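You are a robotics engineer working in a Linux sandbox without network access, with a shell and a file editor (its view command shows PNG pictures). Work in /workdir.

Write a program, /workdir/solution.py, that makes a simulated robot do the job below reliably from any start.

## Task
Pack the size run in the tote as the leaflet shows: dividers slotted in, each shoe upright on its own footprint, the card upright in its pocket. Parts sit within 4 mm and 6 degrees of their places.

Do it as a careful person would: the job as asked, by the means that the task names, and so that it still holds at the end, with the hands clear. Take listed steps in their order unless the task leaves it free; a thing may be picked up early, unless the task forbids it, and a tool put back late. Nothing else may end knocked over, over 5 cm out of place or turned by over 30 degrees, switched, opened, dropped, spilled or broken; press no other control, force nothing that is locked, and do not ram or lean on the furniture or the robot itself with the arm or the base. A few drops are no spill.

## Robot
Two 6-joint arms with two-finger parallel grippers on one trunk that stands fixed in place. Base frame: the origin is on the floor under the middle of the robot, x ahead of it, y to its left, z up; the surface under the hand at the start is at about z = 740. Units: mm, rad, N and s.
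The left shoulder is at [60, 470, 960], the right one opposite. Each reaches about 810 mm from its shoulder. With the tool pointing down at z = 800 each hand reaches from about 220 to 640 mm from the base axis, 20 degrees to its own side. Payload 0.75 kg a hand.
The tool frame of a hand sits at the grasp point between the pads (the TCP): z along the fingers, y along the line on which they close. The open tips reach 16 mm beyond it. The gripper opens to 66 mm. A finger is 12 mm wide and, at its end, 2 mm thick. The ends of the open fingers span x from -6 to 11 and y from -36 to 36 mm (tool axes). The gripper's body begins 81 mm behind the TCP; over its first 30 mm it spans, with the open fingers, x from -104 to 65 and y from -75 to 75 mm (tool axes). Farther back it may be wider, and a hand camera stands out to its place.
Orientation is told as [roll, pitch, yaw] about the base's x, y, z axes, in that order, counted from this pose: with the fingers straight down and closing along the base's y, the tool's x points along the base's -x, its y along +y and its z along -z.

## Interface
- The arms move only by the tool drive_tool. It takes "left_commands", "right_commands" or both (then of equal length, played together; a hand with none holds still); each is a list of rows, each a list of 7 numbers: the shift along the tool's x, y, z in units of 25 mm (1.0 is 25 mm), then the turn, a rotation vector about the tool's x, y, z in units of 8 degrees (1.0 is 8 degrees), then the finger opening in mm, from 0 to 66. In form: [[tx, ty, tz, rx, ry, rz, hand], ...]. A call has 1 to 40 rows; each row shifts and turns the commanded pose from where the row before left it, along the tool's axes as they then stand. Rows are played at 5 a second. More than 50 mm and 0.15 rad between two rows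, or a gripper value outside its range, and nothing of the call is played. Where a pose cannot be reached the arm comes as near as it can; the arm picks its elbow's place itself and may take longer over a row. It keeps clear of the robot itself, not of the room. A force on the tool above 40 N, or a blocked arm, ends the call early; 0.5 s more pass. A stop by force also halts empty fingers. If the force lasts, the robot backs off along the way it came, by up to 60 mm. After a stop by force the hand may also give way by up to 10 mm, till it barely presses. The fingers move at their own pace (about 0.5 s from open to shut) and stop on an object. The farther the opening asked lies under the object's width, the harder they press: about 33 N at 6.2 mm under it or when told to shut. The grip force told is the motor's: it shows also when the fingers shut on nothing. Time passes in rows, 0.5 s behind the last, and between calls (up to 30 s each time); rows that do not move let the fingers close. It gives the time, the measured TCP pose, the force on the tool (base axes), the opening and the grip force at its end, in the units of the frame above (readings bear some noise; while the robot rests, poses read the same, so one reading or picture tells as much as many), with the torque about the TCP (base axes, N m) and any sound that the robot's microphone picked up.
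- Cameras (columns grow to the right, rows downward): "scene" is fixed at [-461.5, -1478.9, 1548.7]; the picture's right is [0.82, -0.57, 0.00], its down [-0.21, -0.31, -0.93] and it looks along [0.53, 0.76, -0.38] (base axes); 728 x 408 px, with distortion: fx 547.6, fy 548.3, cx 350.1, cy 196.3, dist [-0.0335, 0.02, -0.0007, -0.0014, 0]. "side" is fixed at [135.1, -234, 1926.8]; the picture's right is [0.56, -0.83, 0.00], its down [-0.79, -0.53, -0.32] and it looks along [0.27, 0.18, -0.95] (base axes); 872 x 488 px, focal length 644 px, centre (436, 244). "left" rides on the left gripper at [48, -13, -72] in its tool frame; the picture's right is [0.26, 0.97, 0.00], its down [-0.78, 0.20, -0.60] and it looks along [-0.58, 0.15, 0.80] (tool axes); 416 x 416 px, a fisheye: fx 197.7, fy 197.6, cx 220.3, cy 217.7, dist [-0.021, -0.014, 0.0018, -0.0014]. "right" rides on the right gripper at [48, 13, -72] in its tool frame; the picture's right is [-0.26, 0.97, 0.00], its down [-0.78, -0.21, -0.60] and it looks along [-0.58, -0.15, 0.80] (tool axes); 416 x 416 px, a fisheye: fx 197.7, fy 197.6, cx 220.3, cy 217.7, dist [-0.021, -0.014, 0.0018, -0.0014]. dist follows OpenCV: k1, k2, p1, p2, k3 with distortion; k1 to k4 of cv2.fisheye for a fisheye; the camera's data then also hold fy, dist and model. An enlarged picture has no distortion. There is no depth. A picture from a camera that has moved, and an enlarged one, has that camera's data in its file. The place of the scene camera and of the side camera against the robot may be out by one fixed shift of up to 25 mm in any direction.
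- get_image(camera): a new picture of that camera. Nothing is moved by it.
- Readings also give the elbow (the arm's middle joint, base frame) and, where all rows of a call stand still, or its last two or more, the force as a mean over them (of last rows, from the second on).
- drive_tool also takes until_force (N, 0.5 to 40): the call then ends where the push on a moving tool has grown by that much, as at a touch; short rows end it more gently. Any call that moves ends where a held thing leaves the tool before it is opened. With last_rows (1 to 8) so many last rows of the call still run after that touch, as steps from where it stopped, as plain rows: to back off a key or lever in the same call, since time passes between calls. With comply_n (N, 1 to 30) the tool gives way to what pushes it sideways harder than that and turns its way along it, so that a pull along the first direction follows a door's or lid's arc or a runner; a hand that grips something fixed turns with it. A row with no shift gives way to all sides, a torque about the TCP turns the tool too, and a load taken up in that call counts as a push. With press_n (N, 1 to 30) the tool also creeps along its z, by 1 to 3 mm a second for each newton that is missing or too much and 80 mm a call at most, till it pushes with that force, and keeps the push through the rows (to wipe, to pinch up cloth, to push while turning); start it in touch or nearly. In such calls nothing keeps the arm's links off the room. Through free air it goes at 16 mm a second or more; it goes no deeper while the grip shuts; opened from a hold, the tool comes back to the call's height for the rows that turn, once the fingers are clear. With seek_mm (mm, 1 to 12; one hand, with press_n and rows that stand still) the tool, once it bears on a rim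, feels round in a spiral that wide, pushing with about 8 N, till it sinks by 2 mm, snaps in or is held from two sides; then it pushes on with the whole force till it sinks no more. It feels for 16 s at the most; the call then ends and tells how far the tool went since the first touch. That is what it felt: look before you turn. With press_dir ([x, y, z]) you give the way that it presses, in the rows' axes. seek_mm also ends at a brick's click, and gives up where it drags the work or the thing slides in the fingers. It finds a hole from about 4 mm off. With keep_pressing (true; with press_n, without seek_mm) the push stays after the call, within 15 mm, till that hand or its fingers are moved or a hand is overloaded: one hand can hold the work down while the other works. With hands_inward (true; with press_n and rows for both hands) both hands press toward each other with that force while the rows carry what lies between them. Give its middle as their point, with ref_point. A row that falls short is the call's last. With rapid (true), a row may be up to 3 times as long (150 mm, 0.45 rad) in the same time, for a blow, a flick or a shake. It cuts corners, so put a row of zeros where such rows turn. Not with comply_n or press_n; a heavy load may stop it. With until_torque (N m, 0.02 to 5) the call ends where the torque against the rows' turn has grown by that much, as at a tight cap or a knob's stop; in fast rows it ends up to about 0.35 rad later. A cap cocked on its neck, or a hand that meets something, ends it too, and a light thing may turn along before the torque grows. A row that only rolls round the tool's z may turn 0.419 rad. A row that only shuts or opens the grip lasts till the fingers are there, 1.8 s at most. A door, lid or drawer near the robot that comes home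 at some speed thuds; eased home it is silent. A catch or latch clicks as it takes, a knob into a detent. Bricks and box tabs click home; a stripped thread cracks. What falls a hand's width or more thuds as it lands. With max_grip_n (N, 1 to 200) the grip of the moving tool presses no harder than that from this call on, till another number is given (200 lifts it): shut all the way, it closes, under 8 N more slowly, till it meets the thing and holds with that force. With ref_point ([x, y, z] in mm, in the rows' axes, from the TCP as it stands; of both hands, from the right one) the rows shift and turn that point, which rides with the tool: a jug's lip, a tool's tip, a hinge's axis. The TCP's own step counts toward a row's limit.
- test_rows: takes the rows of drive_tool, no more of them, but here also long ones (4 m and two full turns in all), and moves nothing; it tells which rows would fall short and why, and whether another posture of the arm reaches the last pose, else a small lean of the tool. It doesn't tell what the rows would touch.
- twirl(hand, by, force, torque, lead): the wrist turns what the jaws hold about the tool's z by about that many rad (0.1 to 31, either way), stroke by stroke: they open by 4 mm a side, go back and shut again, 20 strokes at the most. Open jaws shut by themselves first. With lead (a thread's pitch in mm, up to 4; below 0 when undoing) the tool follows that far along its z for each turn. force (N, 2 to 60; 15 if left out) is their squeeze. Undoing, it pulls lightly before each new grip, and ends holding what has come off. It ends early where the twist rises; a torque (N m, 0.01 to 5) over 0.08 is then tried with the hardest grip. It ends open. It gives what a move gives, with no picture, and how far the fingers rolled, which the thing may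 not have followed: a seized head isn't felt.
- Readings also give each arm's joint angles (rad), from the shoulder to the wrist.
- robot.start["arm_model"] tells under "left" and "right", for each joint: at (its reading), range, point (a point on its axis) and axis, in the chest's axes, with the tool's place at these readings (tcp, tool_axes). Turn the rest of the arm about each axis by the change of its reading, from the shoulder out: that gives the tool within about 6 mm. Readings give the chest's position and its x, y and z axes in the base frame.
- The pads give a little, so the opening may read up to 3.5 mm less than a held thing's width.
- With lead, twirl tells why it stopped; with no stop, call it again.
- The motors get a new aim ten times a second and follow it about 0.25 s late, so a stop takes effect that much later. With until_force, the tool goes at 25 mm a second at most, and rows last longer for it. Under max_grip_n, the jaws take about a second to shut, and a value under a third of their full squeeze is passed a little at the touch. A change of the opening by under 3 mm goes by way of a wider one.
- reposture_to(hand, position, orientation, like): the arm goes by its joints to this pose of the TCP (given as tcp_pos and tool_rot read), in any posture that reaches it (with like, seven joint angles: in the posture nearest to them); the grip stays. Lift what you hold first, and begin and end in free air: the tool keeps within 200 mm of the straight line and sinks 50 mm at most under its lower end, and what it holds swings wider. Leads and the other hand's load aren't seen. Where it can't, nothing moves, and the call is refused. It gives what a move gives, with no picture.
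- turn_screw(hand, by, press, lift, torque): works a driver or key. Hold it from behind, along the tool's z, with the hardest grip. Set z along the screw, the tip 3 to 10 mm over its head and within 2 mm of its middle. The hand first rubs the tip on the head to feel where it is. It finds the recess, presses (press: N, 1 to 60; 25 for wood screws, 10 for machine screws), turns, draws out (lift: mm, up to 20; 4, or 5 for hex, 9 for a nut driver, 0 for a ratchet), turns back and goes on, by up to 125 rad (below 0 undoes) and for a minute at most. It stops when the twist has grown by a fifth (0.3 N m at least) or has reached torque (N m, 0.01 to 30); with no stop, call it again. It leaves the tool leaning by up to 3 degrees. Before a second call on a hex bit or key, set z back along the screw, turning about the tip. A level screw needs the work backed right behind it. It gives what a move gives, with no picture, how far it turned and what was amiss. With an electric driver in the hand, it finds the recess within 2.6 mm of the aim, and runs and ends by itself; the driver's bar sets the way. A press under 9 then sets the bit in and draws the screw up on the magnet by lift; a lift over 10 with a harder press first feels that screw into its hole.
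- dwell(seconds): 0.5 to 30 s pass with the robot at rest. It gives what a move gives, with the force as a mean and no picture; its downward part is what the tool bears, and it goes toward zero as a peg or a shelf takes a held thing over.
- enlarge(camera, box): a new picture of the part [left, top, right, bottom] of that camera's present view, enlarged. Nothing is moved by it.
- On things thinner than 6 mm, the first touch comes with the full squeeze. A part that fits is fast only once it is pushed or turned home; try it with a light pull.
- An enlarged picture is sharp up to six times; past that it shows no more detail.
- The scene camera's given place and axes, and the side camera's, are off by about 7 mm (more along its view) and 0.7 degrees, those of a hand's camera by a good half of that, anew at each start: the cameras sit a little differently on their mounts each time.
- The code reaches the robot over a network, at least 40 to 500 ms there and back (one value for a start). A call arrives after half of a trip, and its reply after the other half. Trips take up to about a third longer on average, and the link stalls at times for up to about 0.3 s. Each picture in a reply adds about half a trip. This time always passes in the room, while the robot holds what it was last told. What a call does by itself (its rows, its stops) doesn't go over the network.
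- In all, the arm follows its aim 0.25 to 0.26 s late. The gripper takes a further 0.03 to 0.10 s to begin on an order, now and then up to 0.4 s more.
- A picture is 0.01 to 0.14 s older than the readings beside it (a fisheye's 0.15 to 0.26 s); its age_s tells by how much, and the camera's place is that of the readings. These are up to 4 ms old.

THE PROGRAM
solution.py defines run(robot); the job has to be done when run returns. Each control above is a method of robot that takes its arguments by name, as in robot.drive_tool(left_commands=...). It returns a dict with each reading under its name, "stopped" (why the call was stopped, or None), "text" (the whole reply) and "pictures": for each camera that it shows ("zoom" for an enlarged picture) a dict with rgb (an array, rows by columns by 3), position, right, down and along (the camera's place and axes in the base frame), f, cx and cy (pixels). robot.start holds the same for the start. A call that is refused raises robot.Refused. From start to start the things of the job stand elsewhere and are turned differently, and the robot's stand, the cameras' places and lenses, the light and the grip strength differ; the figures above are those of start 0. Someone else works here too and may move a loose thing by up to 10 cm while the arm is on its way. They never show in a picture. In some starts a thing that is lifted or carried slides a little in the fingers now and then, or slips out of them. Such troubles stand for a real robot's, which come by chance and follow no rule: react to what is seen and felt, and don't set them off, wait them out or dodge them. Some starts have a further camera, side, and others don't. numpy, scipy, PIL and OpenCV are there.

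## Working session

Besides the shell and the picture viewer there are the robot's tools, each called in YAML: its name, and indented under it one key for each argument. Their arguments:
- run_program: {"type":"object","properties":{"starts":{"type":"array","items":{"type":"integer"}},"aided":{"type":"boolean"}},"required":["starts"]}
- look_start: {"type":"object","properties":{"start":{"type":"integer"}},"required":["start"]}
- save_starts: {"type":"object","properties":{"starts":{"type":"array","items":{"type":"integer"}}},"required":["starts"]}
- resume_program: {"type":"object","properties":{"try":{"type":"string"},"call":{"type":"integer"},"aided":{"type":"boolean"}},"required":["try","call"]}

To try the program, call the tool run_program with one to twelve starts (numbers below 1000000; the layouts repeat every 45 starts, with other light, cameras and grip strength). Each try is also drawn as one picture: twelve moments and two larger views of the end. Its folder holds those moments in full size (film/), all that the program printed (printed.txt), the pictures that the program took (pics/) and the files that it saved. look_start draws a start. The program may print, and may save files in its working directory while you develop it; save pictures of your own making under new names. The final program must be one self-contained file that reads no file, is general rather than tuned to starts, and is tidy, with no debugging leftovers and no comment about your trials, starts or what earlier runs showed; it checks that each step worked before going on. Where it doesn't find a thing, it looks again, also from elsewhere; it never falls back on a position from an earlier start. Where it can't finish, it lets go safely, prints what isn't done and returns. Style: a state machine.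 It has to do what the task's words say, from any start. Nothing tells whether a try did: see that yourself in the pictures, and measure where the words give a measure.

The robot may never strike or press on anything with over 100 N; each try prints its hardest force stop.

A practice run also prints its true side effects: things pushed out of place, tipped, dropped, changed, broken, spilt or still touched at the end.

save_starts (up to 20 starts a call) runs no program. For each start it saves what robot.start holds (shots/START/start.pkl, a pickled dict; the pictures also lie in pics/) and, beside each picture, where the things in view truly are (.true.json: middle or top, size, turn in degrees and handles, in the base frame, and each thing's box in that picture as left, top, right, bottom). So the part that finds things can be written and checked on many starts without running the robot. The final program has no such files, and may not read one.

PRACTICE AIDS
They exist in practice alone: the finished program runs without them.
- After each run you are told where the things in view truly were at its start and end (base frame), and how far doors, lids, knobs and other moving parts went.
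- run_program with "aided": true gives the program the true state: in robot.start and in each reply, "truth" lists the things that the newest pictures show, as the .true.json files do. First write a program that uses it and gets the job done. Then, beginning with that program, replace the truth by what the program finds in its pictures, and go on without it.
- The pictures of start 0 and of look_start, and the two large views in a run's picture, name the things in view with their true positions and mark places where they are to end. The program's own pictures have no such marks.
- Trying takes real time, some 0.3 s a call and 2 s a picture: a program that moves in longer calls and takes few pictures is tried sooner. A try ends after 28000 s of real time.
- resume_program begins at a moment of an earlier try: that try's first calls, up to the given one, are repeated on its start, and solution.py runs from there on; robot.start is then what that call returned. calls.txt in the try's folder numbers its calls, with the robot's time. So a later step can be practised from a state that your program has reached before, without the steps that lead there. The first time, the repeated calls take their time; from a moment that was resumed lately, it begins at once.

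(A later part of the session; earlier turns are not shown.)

```bash
cd /workdir && cat dev/src/70_plan.py
```

```text
# ---------------------------------------------------------------- planning

BACK_OFF = shift(z=-55)                     # of a hand from a board that the other one holds
LEG_COST = 2.5                              # of one more regrasp, against the costs of awkward grasps
FINGER_ROOM = box(-45, 5, -50, 50, 0, 60, ANY)      # round a shoe that is yet to be taken
WORKTOP = np.array([(-220, -630), (195, 630)])      # the part of the table on which shoes may be put down
# Where the largest shoe can be held when it has fallen. Each is x, y, z; the slope and the roll of the hold;
# its width and its cost; and the middle and the range of its pitches.
SHOE_HOLDS = [
    (-20, 0, 46, 0, 0, 48, 0, 30, 60),      # across the collar,
    (-44, 0, 32, 0, 0, 49, 1, 90, 90),      # the heel,
    (-22, 0, 12, 0, 0, 52, 1, 180, 60),     # the waist
    (60, 0, 16, 0, 0, 54, 3, -90, 90),      # and the toe;
    (48, 9, 22, 10, 90, 38, 1, 0, 45),      # from the sole to the top;
    (27, 7, 27, 10, 90, 50, 1.5, 0, 45),
    (-43, 17, 30, 0, 90, 55, 2, 0, 45),
    (62, 7, 20, 5, 90, 30, 3.5, 0, 45),
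    (-28, 20.5, 49, 0, 0, 7, 2.2, 0, 30)]   # by a side wall
# A grasp: the tool's pose in the part's frame and the gap between the fingers as they meet the part; the same
# when the part has settled in them; and a cost.
GRASP = [("pose", float, (4, 4)), ("span", float), ("held", float, (4, 4)), ("width", float), ("cost", float)]
FINGER_POINTS = np.vstack([FINGER.cloud(25), FINGER.cloud(3)[FINGER.cloud(3)[:, 2] > -25]])
HAND_POINTS = np.vstack([FINGER_POINTS, apply(MIRROR, FINGER_POINTS), PALM.cloud(25)])


def hand_cloud(gap):
    """Points on the hand, for one gap between the fingers or for each of many."""
    sides = np.repeat((0.5, -0.5, 0), [len(FINGER_POINTS)] * 2 + [len(PALM.cloud(25))])
    return HAND_POINTS + np.multiply.outer(gap, sides)[..., None] * (0, 1, 0)


def grasp_table(holds, flip_cost=0):
    """Grasps for these holds: each a pose with z toward the hand, a width, a cost, and costs by pitch and by roll."""
    rows = []
    for spot, width, cost, pitches, rolls in holds:
        for pitch, roll, flip in itertools.product(pitches, rolls, (0, 1)):
            pose = spot @ turn_y(-pitch * DEG) @ turn_x(roll * DEG) @ DOWN @ turn_z(flip * np.pi) @ FINGERTIPS
            rows.append((pose, width, pose, width, cost + pitches[pitch] + rolls[roll] + flip * flip_cost))
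    return np.rec.array(rows, GRASP)


def varied(grasps, mesh):
    """The grasps, also begun askew or off centre, for where there is little room."""
    rows = []
    for grasp, roll in itertools.product(grasps, range(-39, 40, 13)):
        pose = grasp.pose @ inverse(FINGERTIPS) @ turn_x(roll * DEG) @ FINGERTIPS
        x, y, z = apply(inverse(pose), mesh.cloud(4)).T
        y = y[(z < 16) & (np.abs(x - 3) < 10 - 0.3 * z) & (np.abs(y) < 0.7 * grasp.width + 8)]
        if np.ptp(y) < OPEN - 3 and (abs(roll) < 30 or grasp.width < 10):
            cost = grasp.cost + abs(roll) / 9 + abs(np.ptp(y) - grasp.width) / 5
            rows += [(pose @ shift(y=(y.min() + y.max()) / 2 + offset), np.ptp(y), grasp.held, grasp.width,
                      cost + abs(offset) / 2) for offset in (0, -3, 3)]
    return np.rec.array(rows, GRASP)


def tumbled(pose):
    return lean(pose) > 7 * DEG or pose[2, 3] > FLOOR + 6


class Part(Body):
    """A thing to be packed; its place is given in the tote. It keeps the legs that went wrong with it."""

    def __init__(self, name, mesh, material, place):
        super().__init__(mesh)
        self.name, self.material, self.place, self.half = name, material, place, mesh.points[:, 0].max()
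        self.stand, self.packed, self.placings, self.failures = None, False, 0, []
        self.lost_at = None

    @property
    def fallen(self):
        return isinstance(self, Shoe) and self.pose is not None and tumbled(self.pose)


class Board(Part):
    """A divider or the card. It fits either way round, and waits in a slot of a stand."""

    turns, drops = (np.eye(4), turn_z(np.pi)), (0,)
    play = spread((1, 1, 3), (0.3, 1, 0.3))

    def __init__(self, name, mesh, material, place, depth, stand, slot):
        super().__init__(name, mesh, material, place)
        self.stand, self.slot = stand, shift(0, slot * RACK_PITCH, STAND_FLOOR)
        offsets = [x for x in (0, 14, 26, 45, 70, 100) if x < self.half and (x or mesh is not LONG_DIVIDER)]
        pitches = {pitch: (pitch / 40) ** 2 for pitch in range(-60, 61, 10)}
        thickness = np.ptp(mesh.points[:, 1])
        self.grasps = grasp_table([(shift(x, 0, BOARD_HEIGHT - depth), thickness, (x / 60) ** 2, pitches, {0: 0})
                                   for x in sorted({*offsets, *(-x for x in offsets)})])

    def error(self, tote):
        """0 if both its lower corners are down in their slots, else infinite."""
        corners = apply(inverse(tote.pose @ self.place) @ self.pose, [(self.half, 0, 0), (-self.half, 0, 0)])
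        seated = np.abs(corners[:, 1]).max() < 4 and corners[:, 2].max() < 3 + self.half / 42
        return 0 if seated and lean(self.pose) < 6 * DEG else np.inf


class Shoe(Part):
    """Where slanting fingers have no room in a cell, they let go one of the drops over its floor."""

    turns, drops = (np.eye(4),), (0, 3, 6, 10)
    play = spread((4, 4, 0.3), (0.2, 0.2, 3))

    def __init__(self, index):
        colour, scale = index // 2, SHOE_SCALES[index // 2]
        name = f"{('left', 'right')[index % 2]} {('pink', 'yellow', 'green', 'red')[colour]} shoe"
        super().__init__(name, SHOES[index], colour, cell(index, 0.995) @ shift(-0.6))
        pitches = {pitch: (pitch / (30 if pitch > 0 else 18)) ** 2 for pitch in range(-20, 56, 5)}
        rolls = {roll: (roll / 7) ** 2 for roll in range(-12, 13, 4)}
        by_collar = [(shift(-20 * scale, 0, 62 * scale - depth), 48 * scale, cost, pitches, rolls)
                     for depth, cost in ((13, 0), (9, 0.5), (6, 1.4))]
        by_wall = [(shift((pitch / 5 - 30) * scale, y * scale, 49 * scale), 7 * scale, 3.5,
                    {pitch: (pitch / 18) ** 2}, {0: 0}) for y in (-20.5, 20.5) for pitch in range(-20, 41, 10)]
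        self.grasps = grasp_table(by_collar + by_wall, 0.45)
        self.rescue_grasps = grasp_table(
            [(shift(x * scale, side * y * scale, z * scale) @ turn_y(slope * DEG) @ turn_x(-side * roll * DEG),
              width * scale, cost, {middle + by: (by / reach) ** 2 for by in range(-reach, reach + 1, 15)}, {0: 0})
             for x, y, z, slope, roll, width, cost, middle, reach in SHOE_HOLDS for side in {1, -1 if y else 1}])

    def error(self, tote):
        """How far it is from its place, as a share of what the task allows."""
        return (apart(level(tote.pose @ self.place), level(self.pose)) / (4, 6)).max() if not self.fallen else np.inf


class Leg:
    """An arm takes a part by a grasp and brings it to a goal, given in the tote; with a taker, to the other hand."""

    def __init__(self, part, arm, grasp, margin, goal):
        self.part, self.arm, self.grasp, self.goal = part, arm, grasp, goal
        self.opening = min(grasp.span + margin, OPEN)
        self.taker = self.source = self.stand = None
        self.tries = 0


class Planner:
    """Finds the cheapest way for a part from where it is to its place, among these obstacles."""

    def __init__(self, bench, part, obstacles):
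        self.bench, self.part, self.obstacles = bench, part, obstacles
        self.grasps = varied(part.rescue_grasps, part.mesh) if part.fallen else part.grasps
        self.relief = Relief(obstacles + bench.surroundings(), 0)
        self.goals = [(bench.tote.pose @ part.place @ turn @ shift(z=drop), drop / 2.5)
                      for turn in part.turns for drop in part.drops]
        self.costs = np.array([self.grasps.cost + LEG_COST] * 2)
        for leg in part.failures:
            difference = (((self.grasps.pose - leg.grasp.pose) / (0.6, 0.6, 0.6, 20)) ** 2).sum((1, 2))
            self.costs[bench.arms.index(leg.arm)] += 1.5 * np.exp(-difference)

    def tools(self, pose):
        return pose @ (self.grasps.pose if pose is self.part.pose else self.grasps.held)

    def effort(self, pose):
        """Per arm and grasp: what it costs to take the part from this pose, or to leave it there."""
        tools = np.array([shift(), shift(z=CRUISE + 4)])[:, None] @ self.tools(pose)
        slant = 1 + tools[0, :, 2, 2]
        grounded = (tools[0, :, 2, :3] @ PALM.points.T).min(1) + tools[0, :, 2, 3] < 4
        strain = np.array([arm.strain(tools).max(0) for arm in self.bench.arms]) + 5 * slant * self.part.fallen
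        return np.float32(np.where(grounded | (slant > 0.57), np.inf, strain + self.costs / 2))

    def keep(self, choice):
        self.grasps, self.costs = self.grasps[choice], self.costs[:, choice]

    def in_cell(self, pose):
        return self.bench.in_tote(pose) and not self.part.fallen

    def crowding(self, pose):
        """Per grasp: 0 if the fingers have room to open with the part at this pose, 1 if barely, else infinite.

        To take a part, they may also wedge their way in where only their tips have room, at a high cost.
        """
        tools, room, least = self.tools(pose), {}, np.inf
        for margin in (0, 6) if self.in_cell(pose) else (0, 6, 11, 17, 24):
            hand = hand_cloud(np.minimum(self.grasps.span + margin, OPEN + 4))
            points = hand @ tools[:, :3, :3].transpose(0, 2, 1) + tools[:, None, :3, 3]
            room[margin] = least = np.minimum(least, points[..., 2] - self.relief.under(points))
        tips = room[6][:, HAND_POINTS[:, 2] > 10].min(1) > 2
        lack = np.where(tips & (pose is self.part.pose), np.maximum(-room[6].min(1), 0), np.inf)
        narrow = room[0 if self.in_cell(pose) else 11]
        return np.select([least.min(1) > 0, narrow.min(1) > 0, lack < 20], [0, 1, 3 + lack / 2], np.inf)

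    def leg(self, arm, grasp, source, goal):
        crowding = 0 if source is None else 2 if self.in_cell(source) else self.crowding(source)[grasp]
        return Leg(self.part, self.bench.arms[arm], self.grasps[grasp], {0: 21, 1: 10}.get(crowding, 8),
                   inverse(self.bench.tote.pose) @ goal)

    def table_spots(self):
        """Poses on the table at which a shoe can be put down for a regrasp."""
        rooms = [Body(FINGER_ROOM, body.pose) for body in self.obstacles if isinstance(body, Shoe) and not body.packed]
        relief, spots = Relief(self.obstacles + rooms, 12), {}
        for x, y, side, yaw in itertools.product(range(150, -181, -30), range(615, 214, -20), (1, -1), range(0, 360, 30)):
            pose = shift(x, self.bench.tote.pose[1, 3] + y * side) @ turn_z(yaw * DEG)
            points = apply(pose, self.part.mesh.points)[:, :2]
            if (points == np.clip(points, *WORKTOP)).all() and not relief.under(points).any():
                spots[x // 90, y // 80, side, yaw] = pose
        return list(spots.values())

    def empty_cells(self):
        cells = [self.bench.tote.pose @ cell(index) for index in range(8)]
        return [pose for pose in cells if self.relief.under(apply(pose, SHOES[0].points)).max() < 2 * FLOOR]

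    def by_relays(self, spots, ends=None):
        """The cost and the first leg of the best way via these spots; ends are other goals, each with its cost."""
        ends = ends or self.goals
        poses, count = [self.part.pose] + spots + [pose for pose, _ in ends], 1 + len(spots)
        effort, checked = np.array([self.effort(pose) for pose in poses]), set()
        while True:
            remaining = np.float32([np.inf] * count + [cost for _, cost in ends])
            for _ in range(3):
                onward = effort + remaining[:, None, None]
                total = effort[:count] + onward.min(0)
                remaining[1:count] = total[1:].min((1, 2))
            if total[0].min() == np.inf:
                return np.inf, None
            stops, grasps = [0], []
            while stops[-1] < count:
                grasps.append(divmod(total[stops[-1]].argmin(), len(self.grasps)))
                stops.append(onward[:, grasps[-1][0], grasps[-1][1]].argmin())
            if checked.issuperset(stops):
                return total[0].min(), self.leg(*grasps[0], poses[0], poses[stops[1]])
            for stop in set(stops) - checked:
                effort[stop] += self.crowding(poses[stop])
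            checked.update(stops)

    def by_hand_over(self, limit):
        """The cost and the leg of the best way through the air from hand to hand, if it is under the limit."""
        take, *leave = (self.effort(pose) + self.crowding(pose) + self.costs / 2 + LEG_COST / 4
                        for pose in [self.part.pose] + [goal for goal, _ in self.goals])
        ways = sorted((take[giver, first] + leave[goal][1 - giver, second], giver, first, second, goal)
                      for giver, first in np.argwhere(take < limit) for goal in range(len(leave))
                      for second in np.flatnonzero(leave[goal][1 - giver] < limit))
        hand, grasps = hand_cloud(24), self.grasps.pose
        tree = cKDTree(hand)
        for cost, giver, first, second, goal in itertools.takewhile(lambda way: way[0] < limit, ways):
            if tree.query(apply(inverse(grasps[first]) @ grasps[second], hand), distance_upper_bound=20)[0].min() > 20:
                taker = self.leg(1 - giver, second, None, self.goals[goal][0])
                meeting = self.meeting(self.bench.arms[giver], grasps[first], taker)
                if meeting is not None:
                    leg = self.leg(giver, first, self.part.pose, meeting)
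                    leg.taker = taker
                    return cost, leg
        return np.inf, None

    def meeting(self, giver, grasp, taker):
        """A pose in the air at which both hands can hold the part, or None."""
        middle = sum(arm.shoulder[:3, 3] for arm in self.bench.arms) / 2
        relief = Relief(self.obstacles + self.bench.surroundings(), 14)
        found = []
        for x, y, z, yaw in itertools.product((300, 380), (0, -70, 70), (130, 190), range(0, 360, 30)):
            pose = shift(middle[0] + x, middle[1] + y, z) @ turn_z(yaw * DEG)
            holds = [(giver, pose @ grasp), (taker.arm, pose @ taker.grasp.pose)]
            if all(arm.reaches(np.array([tool, tool @ BACK_OFF])).all() for arm, tool in holds):
                joints = np.array([arm.nearest(tool) for arm, tool in holds])
                found.append((((joints - (0, 0, 1.5, 0, 1.2, 0)) ** 2 @ (1, 1, 1, 1, 1, 0.3)).sum(), pose, joints))
        for _, pose, joints in sorted(found, key=lambda entry: entry[0])[:12]:
            one, two = (cloud(arm.limbs(angles)[2:4], 15) for arm, angles in zip((giver, taker.arm), joints))
            if cKDTree(one).query(two)[0].min() > 24 and relief.clearance(np.vstack([one, two])) > 20:
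                return pose
        return None

    def best(self):
        direct = self.by_relays([])
        if direct[0] < 2.4 * LEG_COST:
            return direct
        if isinstance(self.part, Shoe):
            return self.by_relays(self.table_spots() + self.empty_cells())
        return min(direct, self.by_hand_over(direct[0]), key=lambda way: way[0])

    def righting(self):
        """The leg that sets a fallen shoe on the table: so that it settles on its sole, or else on its side."""
        self.keep(self.effort(self.part.pose).min(0) < np.inf)
        self.keep(np.argsort((self.effort(self.part.pose) + self.costs / 2).min(0) + self.crowding(self.part.pose))[:100])
        spots, cramped = self.table_spots(), Relief(self.obstacles, 45)
        spots = [(spot, abs(spot[1, 3]) / 300 + 1.5 * cramped.under(apply(spot, self.part.mesh.points)).any())
                 for spot in spots[::len(spots) // 400 + 1]]
        ends = []
        for roll, pitch in [*itertools.product((0, -15, 15, -29, 29, -38, 38), (0, -22, 22)),
                            *itertools.product((95, -95, 125, -125), (0,))]:
            attitude = turn_y(pitch * DEG) @ turn_x(roll * DEG)
            attitude[2, 3] = 2 - apply(attitude, self.part.mesh.points)[:, 2].min()
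            cost = min((roll / 15) ** 2, abs(roll) / 5) + (pitch / 15) ** 2
            ends += [(spot @ attitude, cost + more) for spot, more in spots]
        cost, leg = self.by_relays([], ends)
        LOG('  righting', self.part.name, round(float(cost), 1), len(spots))
        return leg

    def ahead_of(self, earlier):
        """The leg, if any, by which a shoe had better cross over before the earlier ones fill their cells."""
        bench = self.bench
        later = Planner(bench, self.part, bench.standing(self.part, *earlier)
                        + [Body(part.mesh, bench.tote.pose @ part.place) for part in earlier])
        if_left = np.inf if bench.in_tote(self.part.pose) else later.best()[0]
        if if_left < 4 * LEG_COST:
            return None
        arrival = np.min([later.effort(goal) + later.crowding(goal) + cost for goal, cost in self.goals], 0)
        spots = self.table_spots()
        ends = [(spot, (later.effort(spot) + arrival).min()) for spot in spots]
        ends += [(goal, cost + 6 * LEG_COST) for goal, cost in self.goals]
        cost, leg = self.by_relays(spots + self.empty_cells(), [end for end in ends if end[1] < np.inf])
        LOG('  ahead', self.part.name, round(float(if_left), 1), round(float(cost), 1))
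        return leg if cost < if_left - 0.5 else None


def next_leg(bench, waiting):
    """The leg to be done now, for the parts that are still to be packed, in their order; None if there is no way."""
    def planner(part):
        return Planner(bench, part, bench.standing(part))

    def legs():
        yield from (planner(part).righting() for part in waiting if part.fallen)
        for index, part in enumerate(waiting):
            if index and isinstance(waiting[0], Shoe) and isinstance(part, Shoe) and part.pose is not None:
                if 3 < part.error(bench.tote) < np.inf:
                    yield planner(part).ahead_of(waiting[:index])
        yield planner(waiting[0]).best()[1]

    return next(filter(None, legs()), None)
```

```bash
cd /workdir && cat dev/src/30_parts.py; cat dev/fin.py; cat dev/foot.py
```

```text
# ---------------------------------------------------------------- the parts

TABLE = 740.0
FLOOR, RIM = 4.0, 72.0                      # heights in the tote
HALF_LENGTH, HALF_WIDTH, WALL = 175.5, 164.5, 4.0
CELL_LENGTH, CELL_WIDTH = 173.0, 81.0
PRINT_SCALE = 0.976                         # the footprints are printed a little closer than the cells
BOARD_HEIGHT, RACK_PITCH, STAND_FLOOR = 60.0, 36.0, 6.0
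POCKET_FLOOR, POCKET_TOP = 30.0, 62.5
LEFT_FOOTPRINT = [
    (-65.2, 0.0), (-60.8, -15.9), (-46.0, -22.6), (-29.9, -22.4), (-14.0, -21.6), (1.9, -23.7),
    (17.5, -26.9), (33.6, -28.2), (49.5, -25.4), (61.9, -16.0), (66.1, -0.8), (61.4, 14.3),
    (49.1, 24.5), (33.3, 28.6), (17.1, 28.3), (1.3, 25.9), (-14.6, 23.8), (-30.5, 23.5),
    (-46.5, 22.9), (-60.9, 15.8)]


def cell(index, scale=1.0):
    """The middle of a cell's floor in the tote; 0 to 3 is the near row from the left."""
    return shift(scale * CELL_LENGTH * (index // 4 - 0.5), scale * CELL_WIDTH * (1.5 - index % 4), FLOOR)


def tote_mesh():
    def ring(inset, z):
        radius = max(5 - inset, 1)
        return [(np.sign(np.cos(middle)) * (HALF_LENGTH - inset - radius) + radius * np.cos(middle + turn),
                 np.sign(np.sin(middle)) * (HALF_WIDTH - inset - radius) + radius * np.sin(middle + turn), z)
                for middle in np.array([45, 135, 225, 315]) * DEG for turn in np.array([-45, 0, 45]) * DEG]

    profile = [(1.5, 0), (0, 2), (0, RIM - 1.4), (1.4, RIM), (WALL - 1.4, RIM), (WALL, RIM - 1.4), (WALL, FLOOR)]
    parts = [loft([ring(*level) for level in profile], BLUE)]
    x, y = HALF_LENGTH - WALL, HALF_WIDTH - WALL
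    for about, side in itertools.product((np.eye(4), turn_z(np.pi)), (-5.1, 2.1)):
        parts.append(box(side, side + 3, y - 5, y, FLOOR, 64, BLUE).moved(about))
        parts += [box(x - 5, x, place + side, place + side + 3, FLOOR, 64, BLUE).moved(about)
                  for place in (-CELL_WIDTH, 0, CELL_WIDTH)]
    wall = -HALF_LENGTH
    parts.append(box(wall - 7, wall, -42.5, 42.5, POCKET_FLOOR - 4, POCKET_FLOOR, WHITE))
    parts.append(box(wall - 7, wall - 4, -42.5, 42.5, POCKET_FLOOR, POCKET_FLOOR + 8, WHITE))
    rail = (box(wall - 4, wall, 39, 42.5, POCKET_FLOOR, POCKET_TOP, WHITE)
            + box(wall - 7, wall - 4, 30.5, 42.5, POCKET_FLOOR, POCKET_TOP, WHITE))
    parts += [rail, rail.moved(MIRROR)]
    edge = CubicSpline(np.arange(21), LEFT_FOOTPRINT + LEFT_FOOTPRINT[:1], bc_type="periodic")(np.arange(60) / 3)
    for index in range(8):
        mark = loft([np.c_[edge, np.full(len(edge), z)] for z in (-0.1, 0.02)], index // 2)
        parts.append(mark.moved(shift(y=-0.4) @ cell(index, PRINT_SCALE) @ (MIRROR if index % 2 else np.eye(4))))
    return joined(parts)


def long_divider_mesh():
    half = stack([(2, 170.5, -1.5, 1.5, 29), (2, 170.5, -1.5, 1.5, 53), (6, 170.5, -1.5, 1.5, 60)], BROWN)
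    return joined([box(-170.5, 170.5, -1.5, 1.5, 0, 29.01, BROWN), half, half.moved(turn_z(np.pi))])


def cross_divider_mesh():
    parts = [box(-159.5, 159.5, -1.5, 1.5, 30.99, 60, WHITE)]
    for x0, x1, funnel in ((2, CELL_WIDTH - 2, 4), (CELL_WIDTH + 2, 159.5, 1)):
        tooth = stack([(x0 + 4, x1 - funnel, -1.5, 1.5, 0), (x0, x1, -1.5, 1.5, 7), (x0, x1, -1.5, 1.5, 31)], WHITE)
        parts += [tooth, tooth.moved(turn_z(np.pi))]
    return joined(parts)


def rack_mesh():
    parts = [box(-100, 100, -76, 76, 0, STAND_FLOOR, BROWN)]
    for x, index in itertools.product((-60, 60), range(-2, 3)):
        y0, y1 = np.clip(index * RACK_PITCH + np.array([-15.5, 15.5]), -76, 76)
        parts.append(box(x - 10, x + 10, y0, y1, STAND_FLOOR, 24, BROWN))
    return joined(parts)


TOTE, LONG_DIVIDER, CROSS_DIVIDER, RACK = tote_mesh(), long_divider_mesh(), cross_divider_mesh(), rack_mesh()
SIZE_CARD = box(-37.5, 37.5, -0.75, 0.75, 0, BOARD_HEIGHT, CARD)
CARD_STAND = joined([box(-30, 30, -20, 20, 0, STAND_FLOOR, BROWN), box(-30, 30, 2, 20, 0, 22, BROWN),
                     box(-30, 30, -20, -2, 0, 22, BROWN)])

# The hand in the tool's axes; a finger's y is counted from half the opening.
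FINGER = stack([(-20, 20, 7.5, 28, -76), (-25, 27, 7.2, 28, -56), (-26, 28, 6.2, 27.5, -46),
                (-20.7, 18.5, 4.7, 23.5, -32), (-2, 8.5, 0, 1.5, 16)], BLACK)
OTHER_FINGER = FINGER.moved(MIRROR)
PALM = joined([box(-19, 20, -78, 78, -96, -72, BLACK), box(-40, 20, -30, 30, -225, -96, BLACK),
               box(20, 69, -28, 28, -125, -67, BLACK), box(-116, -36, -28, 28, -138, -93, BLACK)])
FOREARM_MESH = box(-28, 28, -32, 32, -25, 320, BLACK)
UPPER_ARM_MESH = box(-25, 70, -45, 45, 0, 325, BLACK)


# true final errors from truth.pkl (rounded to 1 mm) against the program's own measures
import sys,pickle,glob,re,numpy as np
np.set_printoptions(precision=1,suppress=True,linewidth=200)
E=[]
for d in sum([sorted(glob.glob('/workdir/runs/'+a+'*')) for a in sys.argv[1:]],[]):
    log=open(d+'/log.txt').read()
    if ' final card' not in log: continue
    f=open(d+'/truth.pkl','rb'); H=[]
    while True:
        try: H.append(pickle.load(f))
        except EOFError: break
    T={(t['name'],tuple(t['centre'])) for h in [h for h in H if h[2] in('get_image','enlarge')][-4:] for t in h[3]}
    B=np.array([c for n,c in T if 'divider' in n and 'stand' not in n]); W=np.array([c for n,c in T if n=='white divider'])[0]
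    B[:,1]-=81*np.round((B[:,1]-W[1])/81); o=B.mean(0)[:2]
    S=np.array([c for n,c in T if n.endswith('shoe')])[:,:2]-o
    e=np.array([min(S-(173*(i//4-.5),81*(1.5-i%4)),key=np.linalg.norm) for i in range(8)]); E.append(e)
    own=[4*float(x) for x in re.findall(r'final .* shoe \w+ ([\d.]+)',log)][-8:]
    print(d[-11:],np.linalg.norm(e,axis=1),np.array(own))
E=np.array(E); print('mean',E.mean(0).T,'sd',E.std(0).T,sep='\n')
import pickle,cv2,numpy as np
from scipy.optimize import least_squares
from scipy.spatial.transform import Rotation as Rot
from scipy.ndimage import map_coordinates
np.set_printoptions(precision=2,suppress=True,linewidth=200)
shapes=[]
for s in (14,4,5):
    D=pickle.load(open(f'runs/006_start{s}/data.pkl','rb')); C=D['C']
    p=[o for o in D['out'] if o['cam']=='side'][0]['pic']; im=p['rgb'].astype(float)+4
    R0=Rot.from_matrix(np.array([p['right'],p['down'],p['along']]).T).as_matrix()
    def pr(x,X):
        d=(X+C-p['position']-x[:3])@(R0@Rot.from_rotvec(x[3:6]).as_matrix()); return d[:,:2]/d[:,2:]*p['f']+[p['cx'],p['cy']]
    br=cv2.GaussianBlur(np.log(im[...,2]/im[...,0]),(0,0),0.7)
    t=np.linspace(-.9,.9,60); L,W=175.5,164.5; o=np.ones(60)
    X=np.vstack([np.c_[L*o,W*t,71*o],np.c_[-L*o,W*t,71*o],np.c_[L*t,W*o,71*o],np.c_[L*t,-W*o,71*o]]); N=np.repeat([[1,0,0],[-1,0,0],[0,1,0],[0,-1,0]],60,0)
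    vis=((p['position']-C-X)*N).sum(1)>0; X[vis,2]=1
    x=np.zeros(6)
    for rad in (35,15,6,3,3):
        uv=pr(x,X); n=pr(x,X+N)-uv; n/=np.linalg.norm(n,axis=1)[:,None]
        k=np.arange(-rad,rad+.01,.1); P=uv[:,None]+k[None,:,None]*n[:,None]
        v=map_coordinates(br,[P[...,1],P[...,0]],order=3,mode='nearest'); g=v[:,:-20]-v[:,20:]; tg=uv+n*k[10:-10][g.argmax(1)][:,None]
        r=least_squares(lambda x:np.r_[((pr(x,X)-tg)*n).sum(1),x[:3]/25],x,loss='cauchy',f_scale=rad/6,x_scale=[1,1,1,1e-3,1e-3,1e-3]); x=r.x
    print(s,x[:3],np.degrees(x[3:]),np.median(r.fun[:240].reshape(4,60),1))
    gx,gy=np.meshgrid(np.arange(-190,190,.25),np.arange(-180,180,.25),indexing='ij')
    uv=pr(x,np.c_[gx.ravel(),gy.ravel(),np.full(gx.size,4.)]).reshape(*gx.shape,2).astype(np.float32)
    rect=cv2.remap(p['rgb'],uv[...,0],uv[...,1],cv2.INTER_CUBIC).astype(float)+4
    l=np.log(rect); l-=l.mean(2,keepdims=True); d=np.linalg.norm(l-l[760,720],axis=2)
    m=((d>.3)&(abs(gx)<165)&(abs(gy)<155)).astype(np.uint8)
    cs=[c[:,0][:,::-1]*.25-[190,180] for c in cv2.findContours(m,cv2.RETR_EXTERNAL,cv2.CHAIN_APPROX_NONE)[0] if cv2.contourArea(c)>60000]
    for c in sorted(cs,key=lambda c:(c[:,0].mean()>0,-c[:,1].mean())):
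        print('  ',(c.max(0)+c.min(0))/2,c.max(0)-c.min(0))
        if s!=5:
            j=round((120-c[:,1].mean())/80); c=c-(c.max(0)+c.min(0))/2; shapes.append(c*[1,1 if j%2==0 else -1])
    if s==14: cv2.imwrite('tmp/a.png',cv2.resize(rect[::-1,::-1,::-1],None,fx=.5,fy=.5))
for xx in (-66,-64,-60,-55,-50,-40,-30,-20,-10,0,10,20,30,40,50,55,60,64,66):
    a=np.array([[c[abs(c[:,0]-xx)<.3][:,1].min(),c[abs(c[:,0]-xx)<.3][:,1].max()] for c in shapes if (abs(c[:,0]-xx)<.3).any()]); print(xx,np.median(a,0),a.std(0))
pickle.dump(shapes,open('tmp/shapes.pkl','wb'))
```

```bash
cd /workdir/dev && ls ../runs | tail -60 | tr '\n' ' '; echo; python3 fin.py 02; cat src/35_shoe.py | tail -32
```

```text
005_start5 005_start7 005_start9 006_start14 006_start4 006_start5 007_start14 008_start11 008_start3 009_start11 010_start0 011_start4 012_start4 013_start4 014_start4 015_start4 016_start0 016_start11 016_start4 017_start4 018_start4 019_start0 019_start1 019_start2 019_start3 019_start5 019_start6 020_start11 020_start5 021_start5 022_start0 022_start1 022_start11 022_start13 022_start2 022_start3 022_start5 022_start7 023_start2 024_start0 024_start11 024_start13 024_start3 024_start49 024_start51 024_start53 024_start59 025_start51 026_start51 027_start16 027_start17 027_start18 027_start19 027_start54 027_start55 027_start57 027_start60 028_start57 029_start53 030_start51 
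022_start13 [4.7 2.4 1.7 2.7 5.7 4.7 3.5 6.7] []
/024_start0 [0.7 0.7 1.6 0.7 1.6 0.7 2.1 0.7] [1.  0.5 1.9 0.9 0.5 0.8 1.6 0.6]
024_start11 [1.1 0.5 0.5 1.1 1.8 1.1 1.1 3.5] [1.3 0.7 1.3 0.9 1.2 1.  1.  2. ]
024_start13 [2.1 0.7 0.7 0.7 1.6 2.5 1.6 1.6] [1.7 2.4 1.6 0.3 2.3 3.5 1.7 1.3]
/024_start3 [4.4 2.5 4.4 2.5 2.7 1.2 1.  4.1] [2.6 1.4 2.7 0.5 0.4 0.6 1.2 1.7]
024_start49 [1.2 2.2 1.6 0.8 0.2 0.2 1.  0.8] [0.7 1.1 0.4 0.9 2.8 2.2 0.7 1.1]
027_start16 [2.5 1.6 0.7 0.7 2.1 2.5 2.1 0.7] [1.2 1.2 0.6 0.4 1.7 1.4 1.5 1.4]
027_start17 [0.2 0.2 2.  3.  0.8 0.2 2.  2.7] [1.2 0.3 1.4 2.2 0.4 0.9 1.3 1.2]
027_start18 [1.2 0.2 0.8 1.6 2.1 1.  1.2 1. ] [0.8 1.4 0.6 1.9 1.2 0.9 0.4 1.3]
027_start19 [0.9 0.9 1.5 1.5 1.3 1.3 1.3 3.6] [1.3 0.6 1.  1.1 2.  1.6 0.7 1.8]
027_start55 [2.  0.6 0.6 0.6 0.6 1.3 1.3 2. ] [1.8 0.7 0.2 0.4 0.4 0.7 0.5 0.7]
027_start60 [1.2 0.2 1.2 1.  1.8 2.7 1.6 1. ] [0.8 0.5 0.8 1.8 1.6 1.7 0.6 0.7]
mean
[[ 0.6  0.3 -0.4 -0.3  0.2 -0.6 -1.3 -1.6]
 [-0.1 -0.2  0.7  0.7 -1.2 -0.9  0.6  0.1]]
sd
[[1.4 0.8 0.9 1.  1.4 1.2 0.5 1.5]
 [1.8 1.1 1.3 1.1 1.3 1.3 0.9 1.9]]
    [(1.8, 31.1, 35.3), (14.0, 30.7, 34.6)]])
HEEL_LOOP = np.array([
    (-68.2, 42.5), (-67.5, 53.2), (-79.5, 63.2), (-80.5, 69.6), (-76.1, 74.9), (-69.7, 73.9), (-66.0, 65.7)])
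SHOE_SCALES = (0.832, 0.888, 0.944, 1.0)


def shoe_mesh(colour):
    trim = colour if colour in (PINK, GREEN) else BLACK
    collar = CREAM if colour == YELLOW else WHITE

    def paint(ring, place):
        place = min(place, 27 - place)
        if ring < 2:
            return WHITE
        if 6 <= ring <= 8 and place < 8:
            return collar
        if ring == 10 or (ring == 2 and place < 6):
            return trim
        return VAGUE if ring == 9 else colour

    middle = np.linspace(*SHOE_SWEEP, 5)[[0, 0, 0, 0, 1, 3, 4, 4, 4, 4, 4], :, None] * (0, 1, 0)
    around = np.hstack([middle + SHOE_RINGS * (1, -1, 1), (middle + SHOE_RINGS)[:, -2::-1]])
    body = loft(CubicSpline(np.arange(15), around, axis=1, bc_type="periodic")(np.arange(28) / 2), paint)
    lining = (STRAP - (0, 0, 35)) * (1, 0.92, 0.93) + (0, 0, 35)
    return (body + loft(np.hstack([STRAP, lining[:, ::-1]]), colour)
            + loft([np.insert(HEEL_LOOP, 1, y, axis=1) for y in (-4.3, 4.3)], colour))


SHOES = [shoe_mesh(colour).moved(np.diag([scale, scale * side, scale, 1]))
         for colour, scale in enumerate(SHOE_SCALES) for side in (1, -1)]
```

```bash
cd /workdir/dev && cat log.py; grep -h -E "check .* shoe|miss" ../runs/027_start19/log.txt | cut -c1-260
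```

```text
# ---- development logging (not part of the final program)
import pickle, time, os, sys, traceback
np.set_printoptions(precision=2, suppress=True, linewidth=220)
_print=print
def print(*a,**k):
    if 'file' in k or a[0].startswith(('Not packed','The tote')) or 'Error' in a[0]: _print(*a,**k)
_T0=time.time(); _N=[0]; _ST={'t':0,'calls':0,'truth':None}
_VI=View.__init__
def _vi(self,picture,pose,gains):
    _VI(self,picture,pose,gains); self.picture=picture; self.truth=_ST['truth']
View.__init__=_vi
def _meshname(m):
    for k,v in globals().items():
        if v is m: return k
    for i,v in enumerate(globals().get('SHOES',[])):
        if v is m: return f'SHOES[{i}]'
def _pk(bs): return [(_meshname(b.mesh),np.array(b.pose)) for b in bs]
def LOG(*a,view=None,views=(),bodies=(),others=()):
    tag=''
    views=[view] if view is not None else list(views)
    if views:
        os.makedirs('v',exist_ok=True); tag=f'[v{_N[0]}]'
        pickle.dump(dict(text=' '.join(map(str,a)),views=[dict(picture=v.picture,pose=v.pose,gains=v.gains,covers=_pk(v.covers),truth=v.truth) for v in views],bodies=_pk(bodies),others=_pk(others)),open(f'v/{_N[0]}.pkl','wb')); _N[0]+=1
    with open('log.txt','a') as f: print(f"{_ST['calls']} {_ST['t']:.0f}s",*a,tag,file=f)
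class KeyboardError(Exception): pass
class _Spy:
    def __init__(s,r): s.r=r; s.start=r.start; s.Refused=r.Refused; _ST['truth']=r.start.get('truth')
    def __getattr__(s,n):
        def f(**k):
            if os.path.exists('/workdir/dev/STOP') or os.path.exists('STOP'): raise KeyboardError('stop')
            t=time.time(); r=getattr(s.r,n)(**k); _ST['calls']+=1; _ST['t']=r.get('t',_ST['t']); _ST['truth']=r.get('truth'); _ST['sim']=_ST.get('sim',0)+time.time()-t
            if r.get('truth'):
                with open('truth.pkl','ab') as g: pickle.dump((_ST['calls'],_ST['t'],n,r['truth']),g)
            extra=[l for l in r['text'].split('\n') if l and not l.startswith(('t:','left_','right_','chest','left joints','right joints','stops so far'))]
            if n not in('get_image','enlarge') and extra: LOG('   !',' | '.join(extra)[:260])
            return r
        return f
_run=run
def run(robot):
    try: _run(_Spy(robot))
    finally: LOG('END real',round(time.time()-_T0),'sim',round(_ST.get('sim',0)),'cpu',round(time.process_time()))
def DESCRIBE(leg):
    g=leg.grasp.pose@inverse(FINGERTIPS); z=g[:3,2]
    return f"[{leg.arm.side} at {g[:3,3].round()} pitch {np.arctan2(z[0],-z[2])/DEG:.0f} roll {np.arcsin(z[1])/DEG:.0f} flip {int(g[1,1]<0)} w {leg.grasp.width:.0f}/{leg.grasp.span:.0f}/{leg.opening:.0f} -> {leg.goal[:3,3].round()} {Rotation.from_matrix(leg.goal[:3,:3]).as_euler('ZYX',True).round()} {DESCRIBE(leg.taker) if leg.taker else ''}]"
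def TRUE(job,part,pose):
    T=_ST['truth']
    if not T: return ''
    for t in T:
        if 'tote' in t['name']: _ST['o']=np.array([t['centre'][0]+3.5,t['centre'][1],740])
    if 'o' not in _ST: return ''
    P=part.mesh.points; c=apply(pose,[0,0,P[:,2].max()/2 if isinstance(part,Board) else 37.5*P[:,2].max()/76.3])
    C=[t for t in T if t['name'].endswith(part.name.split()[-1])]
    if not C: return 'true?'
    t=min(C,key=lambda t:np.linalg.norm(t['centre']-_ST['o']-c))
    return f"est {c.round(1)} {heading(pose)/DEG:.1f} {lean(pose)/DEG:.1f} true {t['centre']-_ST['o']} {t['yaw']+90*('shoe' in t['name'])} {t['tilt']}"
class _P(pickle.Pickler):
    def persistent_id(s,o):
        if isinstance(o,_Spy): return 'robot'
        if isinstance(o,Mesh): return _meshname(o)
        if isinstance(o,type) and o.__name__ in globals() and globals()[o.__name__] is o and o.__module__==Job.__module__: return o.__name__
def SAVE(job):
    os.makedirs('s',exist_ok=True)
    with open(f"s/{_ST['calls']}.pkl",'wb') as f: _P(f).dump((job,_ST.get('o')))
def run(robot):
    spy=_Spy(robot)
    try:
        if robot.start.get('t',1)>0:
            name,call=[l.split() for l in open('/workdir/dev/resume.txt') if l.split()[0].split('_')[1]==os.getcwd().split('_')[-1]][0]
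            class U(pickle.Unpickler):
                def persistent_load(s,i): return spy if i=='robot' else eval(i)
            job,o=U(open(f'/workdir/runs/{name}/s/{call}.pkl','rb')).load(); _ST['calls']=int(call)
            if o is not None: _ST['o']=o
            Job.begin=lambda s:s.plan
            import types
            new=Job(types.SimpleNamespace(start=pickle.load(open('/workdir/shots/0/start.pkl','rb')),Refused=KeyError))
            for a,b in zip(job.parts+job.bench.arms+[job,job.bench],new.parts+new.bench.arms+[new,new.bench]):
                for k,v in vars(b).items():
                    if 'grasps' in k or k=='failures' or not hasattr(a,k): setattr(a,k,v)
            job.run()
        else: _run(spy)
    except Exception: LOG(traceback.format_exc()); print(traceback.format_exc()[-500:])
    finally: LOG('END real',round(time.time()-_T0),'sim',round(_ST.get('sim',0)),'cpu',round(time.process_time()))
6 8s   misses right 0.0 [-6.9   5.77  3.68 -0.05 -0.12  0.08  0.01 -0.36 -0.16 -1.    0.27 -0.    0.1   0.23 -0.23  0.01 -0.05 -0.04] 
9 13s   misses right 0.6 [-21.41  24.2    3.43  -0.34   0.41  -2.14  -0.19  -2.09   2.1   -0.68  -1.25  -2.41  -4.03   2.57  -2.22   0.34  -0.06  -0.15] 
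12 19s   misses right 1.1 [-19.32  27.82   3.63  -0.48   0.69  -1.93  -0.17  -1.11   0.74  -0.66  -0.74  -2.22  -6.15  -2.22 -10.18  -0.11  -0.29  -0.27] 
15 24s   misses right 2.0 [-22.91  27.29   3.14  -0.18   0.46  -2.15  -0.19  -0.72   0.47  -0.63  -0.73  -2.41  -5.81  -1.69  -7.71   0.15  -0.41  -0.38] 
18 32s   misses right 2.8 [-24.63  29.05  -0.13  -0.07   0.35  -2.41  -0.22  -0.57   0.41  -0.65  -0.72  -2.63  -5.2    1.2   -8.84   0.34  -0.38  -0.39] 
21 37s   misses right 3.2 [-25.49  28.93   0.31   0.07   0.32  -2.44  -0.22  -0.33   0.29  -0.7   -0.75  -2.67  -5.06   1.    -8.5    0.35  -0.42  -0.42] 
24 46s   misses right 3.3 [-25.05  28.73   0.06   0.04   0.26  -2.39  -0.22  -0.34   0.32  -0.66  -0.75  -2.63  -4.98   1.28  -8.53   0.36  -0.43  -0.42] 
27 52s   misses right 3.5 [-25.2   28.99  -0.07   0.05   0.23  -2.41  -0.22  -0.28   0.28  -0.67  -0.73  -2.66  -5.08   1.46  -8.51   0.4   -0.43  -0.42] 
30 57s   misses right 3.5 [-25.36  29.09   0.15   0.04   0.27  -2.44  -0.22  -0.32   0.3   -0.67  -0.74  -2.69  -5.07   1.17  -8.35   0.37  -0.43  -0.42] 
33 68s   misses right 3.5 [-25.37  29.15   0.18   0.03   0.29  -2.45  -0.22  -0.35   0.3   -0.66  -0.73  -2.69  -5.06   1.15  -8.37   0.36  -0.44  -0.43] 
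37 77s   misses left 0.1 [-28.5  -16.78  -3.01   0.29  -0.33  -0.22  -0.02  -0.11  -0.19   3.6   -0.53   0.05  -0.33  -0.25   0.12  -0.04   0.16   0.13] 
40 84s   misses left 0.2 [-32.63 -21.16  -2.64   0.47  -0.33   0.67   0.06   0.12  -0.79   3.26  -0.46   0.96  -0.94  -2.67  -1.11   0.09   0.15   0.19] 
43 95s   misses left 0.7 [-27.99 -18.25  -2.15   0.3   -0.53   0.18   0.02   0.43  -0.4    3.35  -0.8    0.37  -1.91  -2.4   -3.19  -0.04   0.13   0.15] 
46 104s   misses left 1.2 [-31.24 -20.89  -1.     0.22  -0.48   0.51   0.05   0.63  -0.43   3.38  -0.88   0.75  -1.33  -2.24  -3.82  -0.07   0.16   0.19] 
49 108s   misses left 1.4 [-32.15 -20.5    0.87   0.31  -0.48   0.55   0.05   0.7   -0.51   3.35  -0.92   0.77  -1.39  -3.13  -2.9   -0.1    0.17   0.2 ] 
52 115s   misses left 1.5 [-34.53 -22.38   0.59   0.22  -0.4    0.83   0.08   0.82  -0.61   3.33  -0.91   1.1   -0.41  -2.51  -3.13  -0.05   0.12   0.17] 
55 122s   misses left 1.7 [-34.57 -22.47  -0.24   0.09  -0.49   0.88   0.08   0.99  -0.63   3.3   -0.95   1.14  -0.38  -1.58  -3.71  -0.     0.11   0.17] 
58 131s   misses left 2.0 [-34.97 -23.17   0.34   0.12  -0.36   0.93   0.08   0.89  -0.57   3.33  -0.98   1.23  -0.13  -1.61  -3.83  -0.03   0.11   0.17] 
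61 138s   misses left 2.3 [-35.11 -23.94   0.1    0.21  -0.2    0.96   0.09   0.58  -0.4    3.42  -1.     1.24  -0.26  -1.63  -3.83  -0.01   0.13   0.18] 
64 145s   misses left 2.8 [-34.95 -23.33  -0.19   0.18  -0.27   0.92   0.08   0.66  -0.44   3.4   -1.     1.21  -0.26  -1.55  -3.53   0.02   0.12   0.18] 
68 156s   misses right 3.4 [-25.46  29.12   0.15   0.04   0.31  -2.46  -0.22  -0.38   0.31  -0.67  -0.74  -2.72  -5.21   1.02  -8.35   0.34  -0.42  -0.42] 
188 343s   miss 0 True 
257 449s   miss 0 True 
325 537s   miss 0 True 
391 629s   miss 0 True 
434 706s == check right red shoe 
437 707s   check right red shoe 0.9 259 [-0.68 -0.16 -0.1   0.   -0.03 -0.31] [0.16 0.16 0.16 0.17 0.12 0.16] est [-85.4 121.5  41.4] -0.3 0.0 true [-86.5 121.   41. ] 0.0 0 [v78]
437 707s   miss 74.37 False 
469 769s == check right red shoe 
511 835s == check left pink shoe 
514 837s   check left pink shoe 0.94 228 [ 0.29  0.53  0.14 -0.02  0.03 -0.27] [0.14 0.13 0.16 0.17 0.14 0.2 ] est [-85.6 125.4  35.3] -0.6 0.0 true [-85.5 122.   35. ] -1.0 0 [v86]
514 837s   miss 0.15 True 
558 909s == check right pink shoe 
561 910s   check right pink shoe 0.92 239 [0.92 0.25 0.35 0.02 0.06 0.01] [0.14 0.15 0.15 0.18 0.13 0.19] est [-85.2  42.8  35.6] -0.2 0.1 true [-85.5  41.   35. ] 0.0 0 [v91]
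561 910s   miss 0.24 True 
597 976s == check left yellow shoe 
640 1048s == check left yellow shoe 
643 1049s   check left yellow shoe 0.91 247 [ 0.05 -0.23 -0.37  0.03 -0.1   0.07] [0.15 0.16 0.16 0.18 0.12 0.2 ] est [-86.5 -38.3  36.9] -0.2 0.1 true [-86.5 -40.   37. ] 0.0 0 [v100]
643 1049s   miss 0.06 True 
683 1122s == check right yellow shoe 
686 1123s   check right yellow shoe 0.94 233 [ 0.77 -0.12 -0.09  0.02 -0.08  0.15] [0.16 0.17 0.16 0.18 0.14 0.17] est [ -84.9 -119.4   37.2] -0.1 0.1 true [ -86.5 -120.    37. ] 0.0 0 [v105]
686 1123s   miss 0.2 True 
718 1173s == check left green shoe 
765 1240s == check left green shoe 
768 1242s   check left green shoe 0.93 243 [-0.97  1.62  0.44  0.09 -0.01  0.31] [0.17 0.18 0.14 0.16 0.11 0.21] est [ 85.5 124.7  39.8] 0.1 0.1 true [ 85.5 122.   39. ] 0.0 0 [v113]
768 1242s   miss 0.47 True 
803 1293s == check right green shoe 
844 1352s == check right green shoe 
847 1353s   check right green shoe 0.94 263 [ 0.05  0.54 -0.13 -0.06 -0.07  0.17] [0.16 0.14 0.14 0.16 0.11 0.17] est [84.9 41.7 39.3] -0.0 0.1 true [85.5 41.  39. ] 0.0 0 [v121]
847 1353s   miss 0.14 True 
885 1408s == check left red shoe 
888 1409s   check left red shoe 0.86 213 [ 0.23 -0.2  -0.41  0.02 -0.08  0.34] [0.15 0.16 0.14 0.17 0.11 0.17] est [ 86.5 -39.1  41.1] 0.2 0.1 true [ 85.5 -41.   41. ] 0.0 0 [v126]
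888 1409s   miss 0.08 True 
931 1469s == check right red shoe 
934 1470s   check right red shoe 0.92 246 [-2.03  0.82 -0.17  0.01  0.    0.56] [0.16 0.17 0.16 0.17 0.13 0.16] est [  82.1 -119.1   41.3] 0.3 0.0 true [  83.5 -121.    41. ] 0.0 0 [v131]
934 1470s   miss 0.55 True 
992 1550s   miss 0 True 
1006 1579s   check left pink shoe 0.86 186 [-0.41  0.79  0.22 -0.11  0.02 -0.17] [0.23 0.18 0.23 0.18 0.17 0.25] est [-87.  123.3  35.6] -0.7 0.1 true [-85.5 121.   35. ] -1.0 0 [v140]
1006 1579s   check right pink shoe 0.82 182 [-0.46  0.19  0.27 -0.    0.05 -0.28] [0.21 0.18 0.21 0.19 0.15 0.26] est [-86.8  41.7  35.8] -0.5 0.1 true [-85.5  40.   35. ] 0.0 0 [v141]
1006 1579s   check left yellow shoe 0.78 183 [ 0.05  1.22  0.44 -0.03  0.14  0.1 ] [0.25 0.2  0.22 0.19 0.16 0.28] est [-87.5 -38.3  37.4] -0.1 0.0 true [-86.5 -40.   37. ] -1.0 0 [v142]
1006 1579s   check right yellow shoe 0.8 130 [ 0.06  0.89  0.02 -0.03  0.05  0.08] [0.24 0.2  0.24 0.19 0.15 0.3 ] est [ -87.2 -119.1   37.2] -0.0 0.0 true [ -86.5 -121.    37. ] 0.0 0 [v143]
1006 1579s   check left green shoe 0.83 163 [ 0.17  0.25 -0.03  0.   -0.04 -0.46] [0.22 0.21 0.23 0.19 0.16 0.26] est [ 84.4 122.9  39.8] -0.4 0.1 true [ 85.5 121.   39. ] 0.0 0 [v144]
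1006 1579s   check right green shoe 0.86 179 [-0.24  1.07  0.11  0.01  0.07  0.19] [0.18 0.23 0.2  0.18 0.15 0.28] est [84.7 42.1 39.4] 0.1 0.0 true [85.5 40.  39. ] 0.0 0 [v145]
1006 1579s   check left red shoe 0.89 213 [-0.06  0.85 -0.   -0.01  0.09 -0.04] [0.17 0.19 0.18 0.19 0.14 0.2 ] est [ 84.7 -39.5  41.1] 0.0 0.0 true [ 85.5 -41.   41. ] 0.0 0 [v146]
1006 1579s   check right red shoe 0.93 194 [ 0.68  0.34  0.05  0.01  0.04 -0.22] [0.2  0.2  0.21 0.19 0.15 0.21] est [  82.8 -119.5   41.4] 0.1 0.1 true [  83.5 -121.    41. ] 0.0 0 [v147]
```

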